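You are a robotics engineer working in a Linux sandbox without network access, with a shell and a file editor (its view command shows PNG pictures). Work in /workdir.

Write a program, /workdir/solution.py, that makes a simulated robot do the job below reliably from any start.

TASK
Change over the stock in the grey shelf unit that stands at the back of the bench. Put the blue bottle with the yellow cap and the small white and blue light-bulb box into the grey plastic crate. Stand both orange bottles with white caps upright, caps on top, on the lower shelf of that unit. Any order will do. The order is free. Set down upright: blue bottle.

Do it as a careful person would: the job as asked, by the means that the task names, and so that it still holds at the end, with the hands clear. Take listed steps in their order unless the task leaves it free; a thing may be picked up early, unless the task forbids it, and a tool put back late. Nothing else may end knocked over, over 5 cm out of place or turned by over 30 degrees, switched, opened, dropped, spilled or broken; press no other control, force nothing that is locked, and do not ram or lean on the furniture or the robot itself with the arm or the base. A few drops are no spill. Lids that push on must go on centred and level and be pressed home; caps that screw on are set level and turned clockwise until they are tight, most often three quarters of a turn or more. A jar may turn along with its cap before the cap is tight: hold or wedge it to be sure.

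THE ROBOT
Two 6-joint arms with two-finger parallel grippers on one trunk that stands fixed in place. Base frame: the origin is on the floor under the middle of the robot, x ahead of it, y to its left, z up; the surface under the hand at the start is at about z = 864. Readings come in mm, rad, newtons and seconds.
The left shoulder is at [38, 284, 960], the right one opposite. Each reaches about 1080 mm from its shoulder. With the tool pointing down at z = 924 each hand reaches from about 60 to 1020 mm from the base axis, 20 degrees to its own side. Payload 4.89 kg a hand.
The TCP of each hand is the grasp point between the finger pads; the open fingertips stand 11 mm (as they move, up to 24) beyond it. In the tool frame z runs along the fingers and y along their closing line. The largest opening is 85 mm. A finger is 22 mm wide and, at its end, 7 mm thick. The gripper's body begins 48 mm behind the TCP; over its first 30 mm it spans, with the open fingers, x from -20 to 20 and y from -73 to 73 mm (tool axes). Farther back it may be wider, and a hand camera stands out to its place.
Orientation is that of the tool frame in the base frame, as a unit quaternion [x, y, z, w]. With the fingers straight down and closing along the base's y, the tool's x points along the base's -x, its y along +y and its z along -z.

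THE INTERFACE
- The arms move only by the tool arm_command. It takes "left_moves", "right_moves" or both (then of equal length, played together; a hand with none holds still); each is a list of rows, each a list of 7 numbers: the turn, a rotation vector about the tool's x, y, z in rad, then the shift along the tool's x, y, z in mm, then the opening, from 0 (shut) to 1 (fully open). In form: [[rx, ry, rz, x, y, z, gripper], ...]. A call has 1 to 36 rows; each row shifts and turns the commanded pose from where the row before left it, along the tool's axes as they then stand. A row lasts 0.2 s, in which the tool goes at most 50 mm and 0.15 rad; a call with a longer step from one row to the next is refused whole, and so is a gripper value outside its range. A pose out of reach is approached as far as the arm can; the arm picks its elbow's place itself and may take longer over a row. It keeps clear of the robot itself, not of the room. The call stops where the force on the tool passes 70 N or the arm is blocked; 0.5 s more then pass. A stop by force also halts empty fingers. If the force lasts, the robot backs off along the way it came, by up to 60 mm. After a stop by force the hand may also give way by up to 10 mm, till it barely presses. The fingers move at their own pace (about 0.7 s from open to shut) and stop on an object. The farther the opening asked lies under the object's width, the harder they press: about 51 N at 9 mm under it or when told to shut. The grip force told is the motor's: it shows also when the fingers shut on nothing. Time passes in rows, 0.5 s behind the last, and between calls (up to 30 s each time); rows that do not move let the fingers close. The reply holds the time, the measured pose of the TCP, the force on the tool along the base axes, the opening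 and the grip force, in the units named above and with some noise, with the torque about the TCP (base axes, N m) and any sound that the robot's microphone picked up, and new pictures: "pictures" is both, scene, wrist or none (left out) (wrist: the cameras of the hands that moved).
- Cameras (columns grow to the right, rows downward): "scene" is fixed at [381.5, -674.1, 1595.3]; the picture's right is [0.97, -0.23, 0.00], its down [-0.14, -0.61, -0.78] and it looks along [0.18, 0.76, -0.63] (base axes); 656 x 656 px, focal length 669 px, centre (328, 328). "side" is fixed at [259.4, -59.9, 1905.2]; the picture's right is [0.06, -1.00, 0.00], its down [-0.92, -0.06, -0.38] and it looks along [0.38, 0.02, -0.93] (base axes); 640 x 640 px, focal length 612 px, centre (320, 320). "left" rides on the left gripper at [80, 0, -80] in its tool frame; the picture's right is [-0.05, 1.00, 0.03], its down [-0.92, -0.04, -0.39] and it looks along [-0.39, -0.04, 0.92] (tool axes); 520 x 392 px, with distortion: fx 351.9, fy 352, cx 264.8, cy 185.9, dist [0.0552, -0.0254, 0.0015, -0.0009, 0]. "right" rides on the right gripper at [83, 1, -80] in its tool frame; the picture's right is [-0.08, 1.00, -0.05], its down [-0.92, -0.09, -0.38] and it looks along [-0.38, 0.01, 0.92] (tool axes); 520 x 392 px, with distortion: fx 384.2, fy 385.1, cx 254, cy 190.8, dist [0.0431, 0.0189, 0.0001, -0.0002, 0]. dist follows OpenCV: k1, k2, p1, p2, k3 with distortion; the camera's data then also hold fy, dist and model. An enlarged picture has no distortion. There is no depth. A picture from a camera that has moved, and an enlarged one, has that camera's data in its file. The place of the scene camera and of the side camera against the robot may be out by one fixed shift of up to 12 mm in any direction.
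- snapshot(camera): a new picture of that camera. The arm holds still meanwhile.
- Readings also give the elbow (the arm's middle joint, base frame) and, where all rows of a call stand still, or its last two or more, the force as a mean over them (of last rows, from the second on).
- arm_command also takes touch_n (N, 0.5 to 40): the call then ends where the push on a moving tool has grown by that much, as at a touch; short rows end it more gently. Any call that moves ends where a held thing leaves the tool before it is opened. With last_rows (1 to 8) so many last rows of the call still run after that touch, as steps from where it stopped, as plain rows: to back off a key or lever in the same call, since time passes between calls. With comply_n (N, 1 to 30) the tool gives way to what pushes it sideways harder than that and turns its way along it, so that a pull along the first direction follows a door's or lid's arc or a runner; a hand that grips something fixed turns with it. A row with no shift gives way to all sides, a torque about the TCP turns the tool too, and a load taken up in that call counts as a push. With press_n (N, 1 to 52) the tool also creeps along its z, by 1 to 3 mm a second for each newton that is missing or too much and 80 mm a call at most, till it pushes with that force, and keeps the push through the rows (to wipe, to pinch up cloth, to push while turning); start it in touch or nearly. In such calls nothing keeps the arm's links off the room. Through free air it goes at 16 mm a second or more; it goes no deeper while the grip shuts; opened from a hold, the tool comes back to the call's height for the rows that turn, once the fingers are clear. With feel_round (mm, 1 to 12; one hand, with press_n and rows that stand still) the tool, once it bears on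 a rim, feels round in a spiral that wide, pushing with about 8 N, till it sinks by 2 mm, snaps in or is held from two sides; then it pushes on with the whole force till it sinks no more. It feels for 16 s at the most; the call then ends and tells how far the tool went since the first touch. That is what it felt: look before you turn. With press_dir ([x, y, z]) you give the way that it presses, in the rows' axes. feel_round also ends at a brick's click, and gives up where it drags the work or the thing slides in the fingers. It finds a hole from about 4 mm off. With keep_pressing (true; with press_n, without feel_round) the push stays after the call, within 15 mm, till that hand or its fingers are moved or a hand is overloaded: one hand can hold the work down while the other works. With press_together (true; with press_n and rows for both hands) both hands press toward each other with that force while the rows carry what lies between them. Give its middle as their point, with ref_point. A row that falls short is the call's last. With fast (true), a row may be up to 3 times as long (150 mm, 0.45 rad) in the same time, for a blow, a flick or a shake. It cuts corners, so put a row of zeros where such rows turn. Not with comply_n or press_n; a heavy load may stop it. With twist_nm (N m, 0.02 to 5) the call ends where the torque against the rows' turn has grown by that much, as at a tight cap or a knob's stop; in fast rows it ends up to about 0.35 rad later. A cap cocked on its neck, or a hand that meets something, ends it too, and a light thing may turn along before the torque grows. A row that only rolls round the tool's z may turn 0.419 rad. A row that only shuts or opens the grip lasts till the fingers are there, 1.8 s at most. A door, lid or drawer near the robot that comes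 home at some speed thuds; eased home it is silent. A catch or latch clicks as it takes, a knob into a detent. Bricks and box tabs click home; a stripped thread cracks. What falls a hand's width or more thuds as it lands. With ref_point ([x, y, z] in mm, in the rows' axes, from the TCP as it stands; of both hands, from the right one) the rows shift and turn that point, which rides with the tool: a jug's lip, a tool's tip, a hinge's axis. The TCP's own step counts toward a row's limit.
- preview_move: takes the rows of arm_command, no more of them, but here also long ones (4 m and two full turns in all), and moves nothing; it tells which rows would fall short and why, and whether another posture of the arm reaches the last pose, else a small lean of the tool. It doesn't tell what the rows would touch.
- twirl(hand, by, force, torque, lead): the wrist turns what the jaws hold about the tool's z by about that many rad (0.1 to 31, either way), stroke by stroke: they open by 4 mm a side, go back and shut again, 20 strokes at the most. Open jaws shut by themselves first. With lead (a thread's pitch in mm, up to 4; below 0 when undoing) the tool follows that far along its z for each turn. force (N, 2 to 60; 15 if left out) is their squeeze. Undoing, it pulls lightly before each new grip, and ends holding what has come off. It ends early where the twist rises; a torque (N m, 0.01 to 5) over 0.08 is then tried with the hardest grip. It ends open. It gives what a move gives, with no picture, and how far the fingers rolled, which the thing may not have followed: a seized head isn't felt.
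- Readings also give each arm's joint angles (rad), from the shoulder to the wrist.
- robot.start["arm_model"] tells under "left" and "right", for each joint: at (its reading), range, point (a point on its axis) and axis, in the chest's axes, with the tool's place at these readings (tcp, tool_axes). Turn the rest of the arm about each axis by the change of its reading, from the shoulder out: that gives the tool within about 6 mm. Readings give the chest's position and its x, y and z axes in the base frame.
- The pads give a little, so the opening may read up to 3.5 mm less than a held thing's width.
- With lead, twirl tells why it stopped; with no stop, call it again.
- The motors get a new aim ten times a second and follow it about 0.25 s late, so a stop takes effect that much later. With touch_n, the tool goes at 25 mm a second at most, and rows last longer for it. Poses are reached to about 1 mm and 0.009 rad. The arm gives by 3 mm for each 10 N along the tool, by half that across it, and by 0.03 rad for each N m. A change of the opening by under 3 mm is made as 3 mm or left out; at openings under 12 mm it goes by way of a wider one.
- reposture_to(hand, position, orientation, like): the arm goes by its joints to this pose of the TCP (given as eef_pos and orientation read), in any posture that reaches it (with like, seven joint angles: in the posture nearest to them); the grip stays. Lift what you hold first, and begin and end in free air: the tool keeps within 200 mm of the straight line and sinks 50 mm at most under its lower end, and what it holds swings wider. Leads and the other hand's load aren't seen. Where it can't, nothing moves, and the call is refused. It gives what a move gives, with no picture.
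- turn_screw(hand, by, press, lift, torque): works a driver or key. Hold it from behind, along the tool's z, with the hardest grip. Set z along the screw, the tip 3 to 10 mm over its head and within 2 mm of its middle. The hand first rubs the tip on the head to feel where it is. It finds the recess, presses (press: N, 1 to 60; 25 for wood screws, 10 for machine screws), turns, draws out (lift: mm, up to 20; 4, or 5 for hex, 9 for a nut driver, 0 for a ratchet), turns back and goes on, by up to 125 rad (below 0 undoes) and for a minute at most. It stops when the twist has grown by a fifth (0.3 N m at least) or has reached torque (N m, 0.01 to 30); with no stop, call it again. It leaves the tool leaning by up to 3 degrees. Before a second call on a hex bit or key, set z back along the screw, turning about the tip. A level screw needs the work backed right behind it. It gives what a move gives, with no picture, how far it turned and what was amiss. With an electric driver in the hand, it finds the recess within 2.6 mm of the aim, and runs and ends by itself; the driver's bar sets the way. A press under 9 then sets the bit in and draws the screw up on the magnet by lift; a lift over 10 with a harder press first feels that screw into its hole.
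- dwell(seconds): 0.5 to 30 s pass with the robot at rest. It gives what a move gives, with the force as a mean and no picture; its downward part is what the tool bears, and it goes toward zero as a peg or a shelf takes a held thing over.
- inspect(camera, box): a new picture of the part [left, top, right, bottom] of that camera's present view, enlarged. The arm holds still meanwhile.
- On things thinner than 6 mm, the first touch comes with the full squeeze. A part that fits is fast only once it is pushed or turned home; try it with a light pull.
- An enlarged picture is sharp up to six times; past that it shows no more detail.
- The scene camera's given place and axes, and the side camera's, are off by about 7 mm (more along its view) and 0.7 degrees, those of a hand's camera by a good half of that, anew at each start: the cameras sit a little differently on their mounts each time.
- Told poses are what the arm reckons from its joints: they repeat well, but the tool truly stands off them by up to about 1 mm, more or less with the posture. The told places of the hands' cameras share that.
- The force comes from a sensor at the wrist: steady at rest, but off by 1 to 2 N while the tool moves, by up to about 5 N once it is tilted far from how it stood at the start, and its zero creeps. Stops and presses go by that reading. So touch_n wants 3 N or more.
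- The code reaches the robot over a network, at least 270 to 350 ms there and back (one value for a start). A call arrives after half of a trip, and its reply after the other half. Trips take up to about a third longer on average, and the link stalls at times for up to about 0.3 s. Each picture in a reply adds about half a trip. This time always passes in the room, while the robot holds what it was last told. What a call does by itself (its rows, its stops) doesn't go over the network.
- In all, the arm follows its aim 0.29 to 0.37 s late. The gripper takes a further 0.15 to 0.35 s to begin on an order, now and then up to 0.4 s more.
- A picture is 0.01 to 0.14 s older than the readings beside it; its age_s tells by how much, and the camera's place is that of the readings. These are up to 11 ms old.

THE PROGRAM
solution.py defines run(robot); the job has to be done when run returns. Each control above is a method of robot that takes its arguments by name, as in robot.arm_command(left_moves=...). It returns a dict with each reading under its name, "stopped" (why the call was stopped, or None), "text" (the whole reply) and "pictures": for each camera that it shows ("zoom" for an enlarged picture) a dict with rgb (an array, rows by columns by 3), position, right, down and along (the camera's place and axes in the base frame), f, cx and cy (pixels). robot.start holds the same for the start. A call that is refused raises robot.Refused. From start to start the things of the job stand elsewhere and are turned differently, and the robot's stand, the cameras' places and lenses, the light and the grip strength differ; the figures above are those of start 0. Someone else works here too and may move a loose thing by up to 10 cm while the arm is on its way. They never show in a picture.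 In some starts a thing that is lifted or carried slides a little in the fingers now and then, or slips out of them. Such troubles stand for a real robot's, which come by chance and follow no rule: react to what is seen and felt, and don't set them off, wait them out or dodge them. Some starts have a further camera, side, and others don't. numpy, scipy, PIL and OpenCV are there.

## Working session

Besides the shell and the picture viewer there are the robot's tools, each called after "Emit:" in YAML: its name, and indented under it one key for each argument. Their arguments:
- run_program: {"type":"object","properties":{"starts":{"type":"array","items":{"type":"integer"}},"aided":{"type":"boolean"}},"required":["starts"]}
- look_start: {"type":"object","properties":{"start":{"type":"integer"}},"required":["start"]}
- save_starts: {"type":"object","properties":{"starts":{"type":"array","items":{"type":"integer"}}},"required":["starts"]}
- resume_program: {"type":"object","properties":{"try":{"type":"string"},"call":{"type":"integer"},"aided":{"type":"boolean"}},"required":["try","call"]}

Start 0 reads:
t: 0.0
left_eef_pos: [520.9, 208.2, 1198.8]
left_orientation: [-0.001, 1.0, 0.001, 0.002]
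left_ft_force: [0.0, 0.0, 0.0]
left_moment: [0.0, 0.0, 0.0]
left_grip_width: 85.1
left_grip_force: 0.1
left_joint angles: [0.164, 0.0, 0.0, 1.428, 1.431, 1.573, 0.166]
left_elbow: [58.9, 413.0, 1384.9]
right_eef_pos: [373.0, -105.5, 1274.1]
right_orientation: [0.0, 1.0, 0.001, 0.0]
right_ft_force: [0.0, 0.0, 0.0]
right_moment: [0.0, 0.0, 0.0]
right_grip_width: 85.1
right_grip_force: 0.2
right_joint angles: [0.48, -0.108, 0.0, 1.332, 1.223, 1.569, 0.48]
right_elbow: [16.1, -434.9, 1383.0]
chest position: [-0.1, -0.0, 960.0]
chest axes: [[1.0, 0.0, 0.0], [0.0, 1.0, 0.0], [0.0, 0.0, 1.0]]
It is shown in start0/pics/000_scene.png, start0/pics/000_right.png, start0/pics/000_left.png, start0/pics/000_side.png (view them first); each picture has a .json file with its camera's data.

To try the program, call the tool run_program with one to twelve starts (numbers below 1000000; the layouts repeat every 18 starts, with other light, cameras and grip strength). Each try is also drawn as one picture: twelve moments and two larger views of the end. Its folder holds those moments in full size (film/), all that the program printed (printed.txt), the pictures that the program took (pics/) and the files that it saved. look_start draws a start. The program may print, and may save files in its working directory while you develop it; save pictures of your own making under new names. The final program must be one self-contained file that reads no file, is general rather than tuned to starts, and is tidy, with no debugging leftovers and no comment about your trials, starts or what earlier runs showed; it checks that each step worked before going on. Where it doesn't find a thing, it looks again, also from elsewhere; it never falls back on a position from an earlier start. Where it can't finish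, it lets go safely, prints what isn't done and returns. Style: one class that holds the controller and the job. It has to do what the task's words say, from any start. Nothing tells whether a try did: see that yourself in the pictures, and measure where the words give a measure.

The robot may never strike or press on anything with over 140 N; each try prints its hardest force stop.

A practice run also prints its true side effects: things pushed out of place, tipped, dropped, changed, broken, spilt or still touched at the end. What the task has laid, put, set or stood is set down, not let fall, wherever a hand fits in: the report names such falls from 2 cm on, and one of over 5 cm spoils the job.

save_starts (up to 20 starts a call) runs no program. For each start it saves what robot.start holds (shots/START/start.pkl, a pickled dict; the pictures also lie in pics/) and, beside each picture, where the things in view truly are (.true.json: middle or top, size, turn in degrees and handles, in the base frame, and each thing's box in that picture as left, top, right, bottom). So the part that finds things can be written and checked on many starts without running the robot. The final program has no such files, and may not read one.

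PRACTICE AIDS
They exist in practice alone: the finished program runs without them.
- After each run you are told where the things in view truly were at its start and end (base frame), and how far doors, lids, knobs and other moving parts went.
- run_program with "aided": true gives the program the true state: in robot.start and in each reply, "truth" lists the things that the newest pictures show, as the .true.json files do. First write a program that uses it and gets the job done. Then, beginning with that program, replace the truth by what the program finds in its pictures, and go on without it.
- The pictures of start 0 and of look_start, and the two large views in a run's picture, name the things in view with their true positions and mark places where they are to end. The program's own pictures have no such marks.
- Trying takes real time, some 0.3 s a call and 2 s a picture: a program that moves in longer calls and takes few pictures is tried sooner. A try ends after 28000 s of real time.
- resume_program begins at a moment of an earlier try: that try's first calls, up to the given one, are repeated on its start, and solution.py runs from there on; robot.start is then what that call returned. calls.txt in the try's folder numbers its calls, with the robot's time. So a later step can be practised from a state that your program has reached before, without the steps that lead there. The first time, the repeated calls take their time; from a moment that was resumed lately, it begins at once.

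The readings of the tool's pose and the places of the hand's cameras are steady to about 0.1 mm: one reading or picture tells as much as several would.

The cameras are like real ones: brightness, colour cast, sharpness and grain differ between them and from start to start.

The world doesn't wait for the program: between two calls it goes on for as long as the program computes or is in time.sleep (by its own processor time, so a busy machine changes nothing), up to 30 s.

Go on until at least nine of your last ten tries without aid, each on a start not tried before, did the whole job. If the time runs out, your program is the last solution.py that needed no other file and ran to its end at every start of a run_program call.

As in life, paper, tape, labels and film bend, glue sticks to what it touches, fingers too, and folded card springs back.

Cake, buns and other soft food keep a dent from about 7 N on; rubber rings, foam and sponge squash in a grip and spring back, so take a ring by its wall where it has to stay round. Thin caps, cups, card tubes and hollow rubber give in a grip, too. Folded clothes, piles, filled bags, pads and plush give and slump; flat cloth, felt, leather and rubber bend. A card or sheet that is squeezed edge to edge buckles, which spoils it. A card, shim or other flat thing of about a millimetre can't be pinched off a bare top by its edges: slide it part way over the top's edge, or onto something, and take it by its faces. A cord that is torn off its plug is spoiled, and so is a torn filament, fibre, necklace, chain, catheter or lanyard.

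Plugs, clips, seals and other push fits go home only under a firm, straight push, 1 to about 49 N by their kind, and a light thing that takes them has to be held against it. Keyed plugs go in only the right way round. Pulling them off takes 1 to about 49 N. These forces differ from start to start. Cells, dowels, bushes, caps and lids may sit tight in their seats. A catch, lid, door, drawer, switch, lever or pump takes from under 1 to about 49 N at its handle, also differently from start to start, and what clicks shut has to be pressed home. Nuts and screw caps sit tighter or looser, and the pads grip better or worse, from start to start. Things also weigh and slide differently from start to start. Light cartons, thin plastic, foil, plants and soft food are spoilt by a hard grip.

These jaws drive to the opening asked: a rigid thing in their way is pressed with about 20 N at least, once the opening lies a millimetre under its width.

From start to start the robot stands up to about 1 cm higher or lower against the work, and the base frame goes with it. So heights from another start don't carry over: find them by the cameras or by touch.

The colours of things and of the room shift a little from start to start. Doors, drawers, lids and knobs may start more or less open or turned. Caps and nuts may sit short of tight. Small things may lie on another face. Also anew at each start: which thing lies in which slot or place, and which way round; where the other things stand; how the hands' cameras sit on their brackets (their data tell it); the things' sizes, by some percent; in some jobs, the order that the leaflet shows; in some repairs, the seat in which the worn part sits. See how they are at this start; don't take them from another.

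```bash
cd /workdir; ls -laR . | head -50; cat start0/pics/*.json; nproc; python3 -c "import cv2, scipy, numpy; print(cv2.__version__, scipy.__version__, numpy.__version__)"; pip list 2>/dev/null
```

```text
.:
total 16
drwxr-xr-x  4 agent agent 4096 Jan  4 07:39 .
drwxr-xr-x 22 root  root  4096 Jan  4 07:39 ..
drwxr-xr-x  2 agent agent 4096 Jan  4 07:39 pics
drwxr-xr-x  3 agent agent 4096 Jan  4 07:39 start0

./pics:
total 8
drwxr-xr-x 2 agent agent 4096 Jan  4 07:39 .
drwxr-xr-x 4 agent agent 4096 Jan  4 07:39 ..

./start0:
total 12
drwxr-xr-x 3 agent agent 4096 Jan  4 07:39 .
drwxr-xr-x 4 agent agent 4096 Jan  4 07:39 ..
drwxr-xr-x 2 agent agent 4096 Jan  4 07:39 pics

./start0/pics:
total 1724
drwxr-xr-x 2 agent agent   4096 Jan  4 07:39 .
drwxr-xr-x 3 agent agent   4096 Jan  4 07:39 ..
-rw-r--r-- 1 agent agent    277 Jan  1  1970 000_left.json
-rw-r--r-- 1 agent agent 244930 Jan  1  1970 000_left.png
-rw-r--r-- 1 agent agent    273 Jan  1  1970 000_right.json
-rw-r--r-- 1 agent agent 278011 Jan  1  1970 000_right.png
-rw-r--r-- 1 agent agent    196 Jan  1  1970 000_scene.json
-rw-r--r-- 1 agent agent 603905 Jan  1  1970 000_scene.png
-rw-r--r-- 1 agent agent    196 Jan  1  1970 000_side.json
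-rw-r--r-- 1 agent agent 608123 Jan  1  1970 000_side.png
{"position": [441.1, 208.9, 1279.1], "right": [0.0494, 0.9984, -0.0257], "down": [0.9179, -0.0352, 0.3953], "along": [0.3938, -0.0431, -0.9181], "f": 351.9, "cx": 264.8, "cy": 185.9, "fy": 352.0, "dist": [0.0552, -0.0254, 0.0015, -0.0009, 0], "model": "radial", "age_s": 0.033}{"position": [290.0, -105.2, 1355.2], "right": [0.0772, 0.9959, 0.048], "down": [0.9201, -0.0896, 0.3812], "along": [0.3839, 0.0148, -0.9233], "f": 384.2, "cx": 254.0, "cy": 190.8, "fy": 385.1, "dist": [0.0431, 0.0189, 0.0001, -0.0002, 0], "model": "radial", "age_s": 0.03}{"position": [381.5, -674.1, 1595.3], "right": [0.9739, -0.2269, 0.0], "down": [-0.1433, -0.6149, -0.7755], "along": [0.176, 0.7553, -0.6314], "f": 668.8, "cx": 328.0, "cy": 328.0, "age_s": 0.023}{"position": [259.4, -59.9, 1905.2], "right": [0.0602, -0.9982, 0.0], "down": [-0.9249, -0.0557, -0.3761], "along": [0.3754, 0.0226, -0.9266], "f": 611.7, "cx": 320.0, "cy": 320.0, "age_s": 0.047}2
4.12.0 1.16.1 2.3.5
```

View /workdir/start0/pics/000_scene.png

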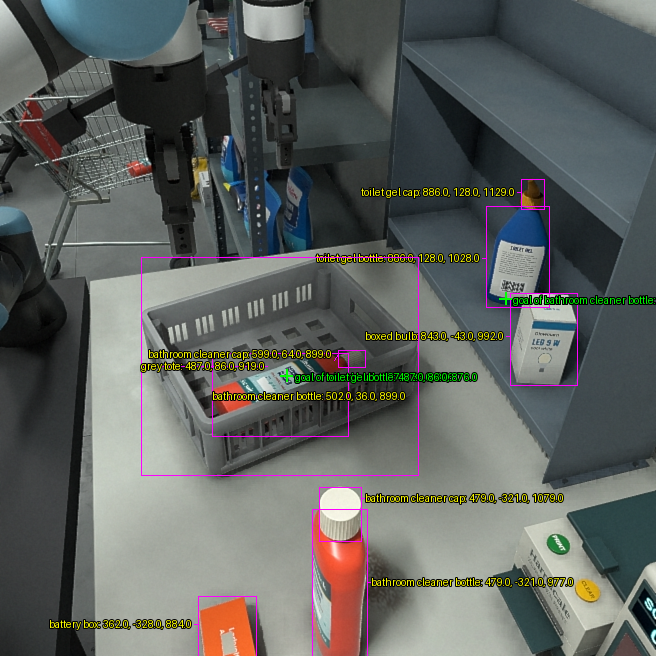

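View /workdir/start0/pics/000_side.png

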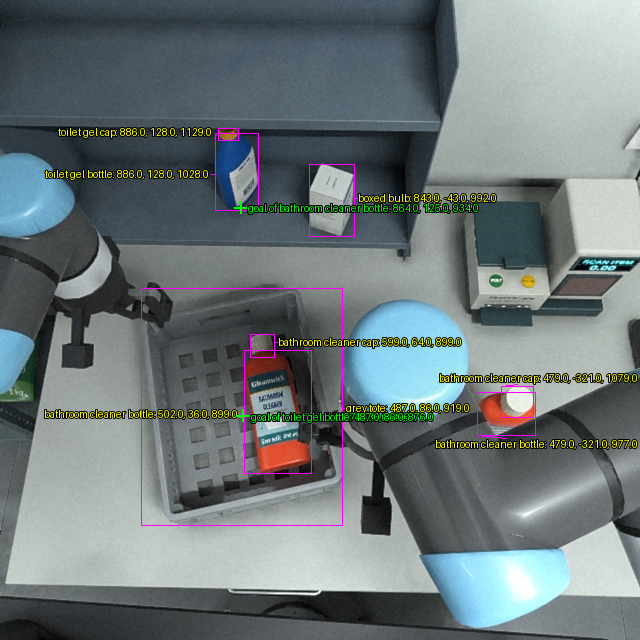

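View /workdir/start0/pics/000_left.png

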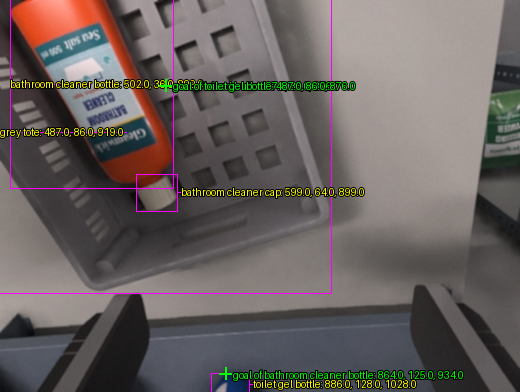

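View /workdir/start0/pics/000_right.png

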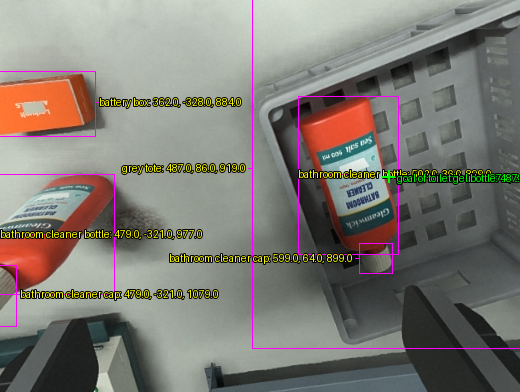

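Emit:
save_starts:
  starts: [0,1,2,3,4,5,6,7,8,9,10,11,12,13,14,15,16,17]

```text
shots/0: start.pkl, pics/000_scene.true.json, pics/000_right.true.json, pics/000_left.true.json, pics/000_side.true.json
shots/1: start.pkl, pics/000_scene.true.json, pics/000_right.true.json, pics/000_left.true.json, pics/000_side.true.json
shots/2: start.pkl, pics/000_scene.true.json, pics/000_right.true.json, pics/000_left.true.json, pics/000_side.true.json
shots/3: start.pkl, pics/000_scene.true.json, pics/000_right.true.json, pics/000_left.true.json, pics/000_side.true.json
shots/4: start.pkl, pics/000_scene.true.json, pics/000_right.true.json, pics/000_left.true.json, pics/000_side.true.json
shots/5: start.pkl, pics/000_scene.true.json, pics/000_right.true.json, pics/000_left.true.json, pics/000_side.true.json
shots/6: start.pkl, pics/000_scene.true.json, pics/000_right.true.json, pics/000_left.true.json, pics/000_side.true.json
shots/7: start.pkl, pics/000_scene.true.json, pics/000_right.true.json, pics/000_left.true.json, pics/000_side.true.json
shots/8: start.pkl, pics/000_scene.true.json, pics/000_right.true.json, pics/000_left.true.json, pics/000_side.true.json
shots/9: start.pkl, pics/000_scene.true.json, pics/000_right.true.json, pics/000_left.true.json, pics/000_side.true.json
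shots/10: start.pkl, pics/000_scene.true.json, pics/000_right.true.json, pics/000_left.true.json, pics/000_side.true.json
shots/11: start.pkl, pics/000_scene.true.json, pics/000_right.true.json, pics/000_left.true.json, pics/000_side.true.json
shots/12: start.pkl, pics/000_scene.true.json, pics/000_right.true.json, pics/000_left.true.json, pics/000_side.true.json
shots/13: start.pkl, pics/000_scene.true.json, pics/000_right.true.json, pics/000_left.true.json, pics/000_side.true.json
shots/14: start.pkl, pics/000_scene.true.json, pics/000_right.true.json, pics/000_left.true.json, pics/000_side.true.json
shots/15: start.pkl, pics/000_scene.true.json, pics/000_right.true.json, pics/000_left.true.json, pics/000_side.true.json
shots/16: start.pkl, pics/000_scene.true.json, pics/000_right.true.json, pics/000_left.true.json, pics/000_side.true.json
shots/17: start.pkl, pics/000_scene.true.json, pics/000_right.true.json, pics/000_left.true.json, pics/000_side.true.json
```

```bash
cd /workdir; ls shots/0 shots/0/pics; cat shots/0/pics/000_scene.true.json; echo; cat shots/0/pics/000_side.true.json; python3 -c "
import pickle
d=pickle.load(open('shots/0/start.pkl','rb'))
for k,v in d.items():
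    if k=='pictures':
        for c,p in v.items(): print(c,{a:(b if a!='rgb' else b.shape) for a,b in p.items()})
    else: print(k,repr(v))
"; python3 -c "import matplotlib" ; python3 -c "import torch"; python3 -c "import sklearn"; python3 --version; free -g
```

```text
shots/0:
pics
start.pkl

shots/0/pics:
000_left.json
000_left.png
000_left.true.json
000_right.json
000_right.png
000_right.true.json
000_scene.json
000_scene.png
000_scene.true.json
000_side.json
000_side.png
000_side.true.json
{"time_s": 0.0, "things": [{"name": "bathroom cleaner bottle", "centre": [502.0, 36.0, 899.0], "size": [86.0, 45.0, 226.0], "yaw": -74.0, "tilt": 90, "foot_top_z": [874.0, 924.0], "box": [212, 353, 348, 436]}, {"name": "lower display shelf", "top": [864.0, 125.0, 934.0], "size": [580.0, 150.0], "yaw": -87.0}, {"name": "boxed bulb", "centre": [843.0, -43.0, 992.0], "size": [60.0, 60.0, 115.0], "yaw": -17.0, "tilt": 0, "foot_top_z": [934.0, 1049.0], "box": [510, 293, 577, 385]}, {"name": "tote", "top": [487.0, 86.0, 876.0], "size": [292.0, 232.0], "yaw": 16.0}, {"name": "toilet gel bottle", "centre": [886.0, 128.0, 1028.0], "size": [80.0, 45.0, 188.0], "yaw": 151.0, "tilt": 0, "foot_top_z": [934.0, 1122.0], "box": [486, 206, 549, 307]}, {"name": "bathroom cleaner bottle", "centre": [479.0, -321.0, 977.0], "size": [86.0, 45.0, 226.0], "yaw": -89.0, "tilt": 0, "foot_top_z": [864.0, 1090.0], "box": [312, 509, 367, 656]}, {"name": "bathroom cleaner cap", "centre": [479.0, -321.0, 1079.0], "size": [37.0, 37.0, 30.0], "yaw": -89.0, "tilt": 0, "foot_top_z": [1064.0, 1094.0], "box": [319, 487, 361, 541]}, {"name": "grey tote", "centre": [487.0, 86.0, 919.0], "size": [330.0, 270.0, 110.0], "yaw": 16.0, "tilt": 0, "foot_top_z": [864.0, 974.0], "handles": [[334.0, 41.0, 959.0], [641.0, 131.0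, 959.0]], "box": [141, 257, 418, 475]}, {"name": "bathroom cleaner cap", "centre": [599.0, 64.0, 899.0], "size": [37.0, 37.0, 30.0], "yaw": -74.0, "tilt": 90, "foot_top_z": [880.0, 918.0], "box": [338, 350, 365, 367]}, {"name": "toilet gel cap", "centre": [886.0, 128.0, 1129.0], "size": [30.0, 30.0, 41.0], "yaw": 151.0, "tilt": 0, "foot_top_z": [1109.0, 1149.0], "box": [521, 179, 544, 209]}, {"name": "battery box", "centre": [362.0, -328.0, 884.0], "size": [95.0, 52.0, 40.0], "yaw": -87.0, "tilt": 0, "foot_top_z": [864.0, 904.0], "box": [198, 596, 256, 656]}]}
{"time_s": 0.0, "things": [{"name": "bathroom cleaner bottle", "centre": [502.0, 36.0, 899.0], "size": [86.0, 45.0, 226.0], "yaw": -74.0, "tilt": 90, "foot_top_z": [874.0, 924.0], "box": [244, 350, 311, 473]}, {"name": "lower display shelf", "top": [864.0, 125.0, 934.0], "size": [580.0, 150.0], "yaw": -87.0}, {"name": "boxed bulb", "centre": [843.0, -43.0, 992.0], "size": [60.0, 60.0, 115.0], "yaw": -17.0, "tilt": 0, "foot_top_z": [934.0, 1049.0], "box": [309, 164, 354, 236]}, {"name": "tote", "top": [487.0, 86.0, 876.0], "size": [292.0, 232.0], "yaw": 16.0}, {"name": "toilet gel bottle", "centre": [886.0, 128.0, 1028.0], "size": [80.0, 45.0, 188.0], "yaw": 151.0, "tilt": 0, "foot_top_z": [934.0, 1122.0], "box": [215, 133, 258, 210]}, {"name": "bathroom cleaner bottle", "centre": [479.0, -321.0, 977.0], "size": [86.0, 45.0, 226.0], "yaw": -89.0, "tilt": 0, "foot_top_z": [864.0, 1090.0], "box": [477, 392, 535, 435]}, {"name": "bathroom cleaner cap", "centre": [479.0, -321.0, 1079.0], "size": [37.0, 37.0, 30.0], "yaw": -89.0, "tilt": 0, "foot_top_z": [1064.0, 1094.0], "box": [501, 386, 533, 417]}, {"name": "grey tote", "centre": [487.0, 86.0, 919.0], "size": [330.0, 270.0, 110.0], "yaw": 16.0, "tilt": 0, "foot_top_z":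 [864.0, 974.0], "handles": [[334.0, 41.0, 959.0], [641.0, 131.0, 959.0]], "box": [141, 288, 342, 525]}, {"name": "bathroom cleaner cap", "centre": [599.0, 64.0, 899.0], "size": [37.0, 37.0, 30.0], "yaw": -74.0, "tilt": 90, "foot_top_z": [880.0, 918.0], "box": [250, 334, 274, 357]}, {"name": "toilet gel cap", "centre": [886.0, 128.0, 1129.0], "size": [30.0, 30.0, 41.0], "yaw": 151.0, "tilt": 0, "foot_top_z": [1109.0, 1149.0], "box": [218, 128, 238, 140]}, {"name": "battery box", "centre": [362.0, -328.0, 884.0], "size": [95.0, 52.0, 40.0], "yaw": -87.0, "tilt": 0, "foot_top_z": [864.0, 904.0]}]}stopped None
text 't: 0.0\nleft_eef_pos: [520.9, 208.2, 1198.8]\nleft_orientation: [-0.001, 1.0, 0.001, 0.002]\nleft_ft_force: [0.0, 0.0, 0.0]\nleft_moment: [0.0, 0.0, 0.0]\nleft_grip_width: 85.1\nleft_grip_force: 0.1\nleft_joint angles: [0.164, 0.0, 0.0, 1.428, 1.431, 1.573, 0.166]\nleft_elbow: [58.9, 413.0, 1384.9]\nright_eef_pos: [373.0, -105.5, 1274.1]\nright_orientation: [0.0, 1.0, 0.001, 0.0]\nright_ft_force: [0.0, 0.0, 0.0]\nright_moment: [0.0, 0.0, 0.0]\nright_grip_width: 85.1\nright_grip_force: 0.2\nright_joint angles: [0.48, -0.108, 0.0, 1.332, 1.223, 1.569, 0.48]\nright_elbow: [16.1, -434.9, 1383.0]\nchest position: [-0.1, -0.0, 960.0]\nchest axes: [[1.0, 0.0, 0.0], [0.0, 1.0, 0.0], [0.0, 0.0, 1.0]]'
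t 0.0
left_eef_pos [520.9, 208.2, 1198.8]
left_orientation [-0.001, 1.0, 0.001, 0.002]
left_ft_force [0.0, 0.0, 0.0]
left_moment [0.0, 0.0, 0.0]
left_grip_width 85.1
left_grip_force 0.1
left_joint angles [0.164, 0.0, 0.0, 1.428, 1.431, 1.573, 0.166]
left_elbow [58.9, 413.0, 1384.9]
right_eef_pos [373.0, -105.5, 1274.1]
right_orientation [0.0, 1.0, 0.001, 0.0]
right_ft_force [0.0, 0.0, 0.0]
right_moment [0.0, 0.0, 0.0]
right_grip_width 85.1
right_grip_force 0.2
right_joint angles [0.48, -0.108, 0.0, 1.332, 1.223, 1.569, 0.48]
right_elbow [16.1, -434.9, 1383.0]
chest position [-0.1, -0.0, 960.0]
chest axes [[1.0, 0.0, 0.0], [0.0, 1.0, 0.0], [0.0, 0.0, 1.0]]
scene {'position': array([ 381.5, -674.1, 1595.3]), 'right': array([ 0.9739, -0.2269,  0.    ]), 'down': array([-0.1433, -0.6149, -0.7755]), 'along': array([ 0.176 ,  0.7553, -0.6314]), 'f': 668.8, 'cx': 328.0, 'cy': 328.0, 'age_s': 0.023, 'rgb': (656, 656, 3)}
right {'position': array([ 290. , -105.2, 1355.2]), 'right': array([0.0772, 0.9959, 0.048 ]), 'down': array([ 0.9201, -0.0896,  0.3812]), 'along': array([ 0.3839,  0.0148, -0.9233]), 'f': 384.2, 'cx': 254.0, 'cy': 190.8, 'fy': 385.1, 'dist': array([ 0.0431,  0.0189,  0.0001, -0.0002,  0.    ]), 'model': 'radial', 'age_s': 0.03, 'rgb': (392, 520, 3)}
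left {'position': array([ 441.1,  208.9, 1279.1]), 'right': array([ 0.0494,  0.9984, -0.0257]), 'down': array([ 0.9179, -0.0352,  0.3953]), 'along': array([ 0.3938, -0.0431, -0.9181]), 'f': 351.9, 'cx': 264.8, 'cy': 185.9, 'fy': 352.0, 'dist': array([ 0.0552, -0.0254,  0.0015, -0.0009,  0.    ]), 'model': 'radial', 'age_s': 0.033, 'rgb': (392, 520, 3)}
side {'position': array([ 259.4,  -59.9, 1905.2]), 'right': array([ 0.0602, -0.9982,  0.    ]), 'down': array([-0.9249, -0.0557, -0.3761]), 'along': array([ 0.3754,  0.0226, -0.9266]), 'f': 611.7, 'cx': 320.0, 'cy': 320.0, 'age_s': 0.047, 'rgb': (640, 640, 3)}
arm_model {'left': {'at': [0.16389, 0.00087, 0.0, 1.42768, 1.43187, 1.57254, 0.16616], 'range': [[-2.96706, 2.96706], [-1.65806, 1.95477], [0.0, 0.0], [0.03491, 2.86234], [-1.15192, 4.76475], [-2.96706, 2.96706], [-3.05433, 3.05433]], 'point': [[60.0, 420.0, 0.0], [37.5, 283.8, 0.0], [37.5, 283.8, 0.0], [59.2, 413.0, 425.0], [442.0, 349.7, 480.6], [421.3, 224.4, 480.6], [520.3, 208.3, 380.9]], 'axis': [[0.0, 0.0, -1.0], [0.1631, 0.9866, 0.0], [0.0, 0.0, 0.0], [0.1631, 0.9866, 0.0], [-0.1631, -0.9866, 0.0], [0.9866, -0.1631, 0.0033], [-0.0035, -0.0012, 1.0]], 'slides': [False, False, False, False, False, False, False], 'tcp': [520.8, 208.4, 238.8], 'tool_axes': [[-1.0, -0.0024, -0.0035], [-0.0024, 1.0, 0.0012], [0.0035, 0.0012, -1.0]]}, 'right': {'at': [0.47962, -0.10821, 0.0, 1.33116, 1.22348, 1.56905, 0.47944], 'range': [[-2.96706, 2.96706], [-1.65806, 1.95477], [0.0, 0.0], [0.03491, 2.86234], [-1.15192, 4.76475], [-2.96706, 2.96706], [-3.05433, 3.05433]], 'point': [[60.0, -420.0, 0.0], [-3.7, -297.6, 0.0], [-3.7, -297.6, 0.0], [16.0, -435.0, 422.5], [342.9, -264.9, 556.2], [284.3, -152.3, 556.2], [373.0, -105.9, 456.2]], 'axis': [[0.0, 0.0, 1.0], [-0.4615, 0.8871,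 0.0], [0.0, 0.0, 0.0], [-0.4615, 0.8871, 0.0], [0.4615, -0.8871, 0.0], [-0.8871, -0.4615, -0.0007], [-0.0002, 0.0019, -1.0]], 'slides': [False, False, False, False, False, False, False], 'tcp': [373.0, -105.6, 314.2], 'tool_axes': [[-1.0, -0.0002, 0.0002], [-0.0002, 1.0, 0.0019], [-0.0002, 0.0019, -1.0]]}}
Python 3.13.15
               total        used        free      shared  buff/cache   available
Mem:               3           0           3           0           0           3
Swap:              0           0           0Traceback (most recent call last):
  File "<string>", line 1, in <module>
    import matplotlib
ModuleNotFoundError: No module named 'matplotlib'
Traceback (most recent call last):
  File "<string>", line 1, in <module>
    import torch
ModuleNotFoundError: No module named 'torch'
Traceback (most recent call last):
  File "<string>", line 1, in <module>
    import sklearn
ModuleNotFoundError: No module named 'sklearn'
```

```bash
cd /workdir; mkdir -p dev; cat > dev/mont.py <<'E'
import sys,cv2,numpy as np
def mont(ims,cols,out,scale=1.0):
    h=max(i.shape[0] for i in ims);w=max(i.shape[1] for i in ims)
    rows=(len(ims)+cols-1)//cols
    M=np.zeros((rows*h,cols*w,3),np.uint8)
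    for k,i in enumerate(ims):
        M[k//cols*h:k//cols*h+i.shape[0],k%cols*w:k%cols*w+i.shape[1]]=i
    if scale!=1: M=cv2.resize(M,None,fx=scale,fy=scale,interpolation=cv2.INTER_AREA if scale<1 else cv2.INTER_CUBIC)
    cv2.imwrite(out,M)
if __name__=='__main__':
    out=sys.argv[1];cols=int(sys.argv[2]);sc=float(sys.argv[3])
    ims=[]
    for f in sys.argv[4:]:
        i=cv2.imread(f);cv2.putText(i,f[-30:],(5,20),0,0.6,(0,255,255),2);ims.append(i)
    mont(ims,cols,out,sc)
E
python3 dev/mont.py pics/m1.png 3 0.85 shots/{0,1,2,3,4,5,6,7,8}/pics/000_scene.png
python3 dev/mont.py pics/m2.png 3 0.85 shots/{9,10,11,12,13,14,15,16,17}/pics/000_scene.png
python3 dev/mont.py pics/m3.png 3 0.85 shots/{0,1,2,3,4,5,6,7,8}/pics/000_side.png
python3 dev/mont.py pics/m4.png 3 0.85 shots/{9,10,11,12,13,14,15,16,17}/pics/000_side.png
```

```text
(no output)
```

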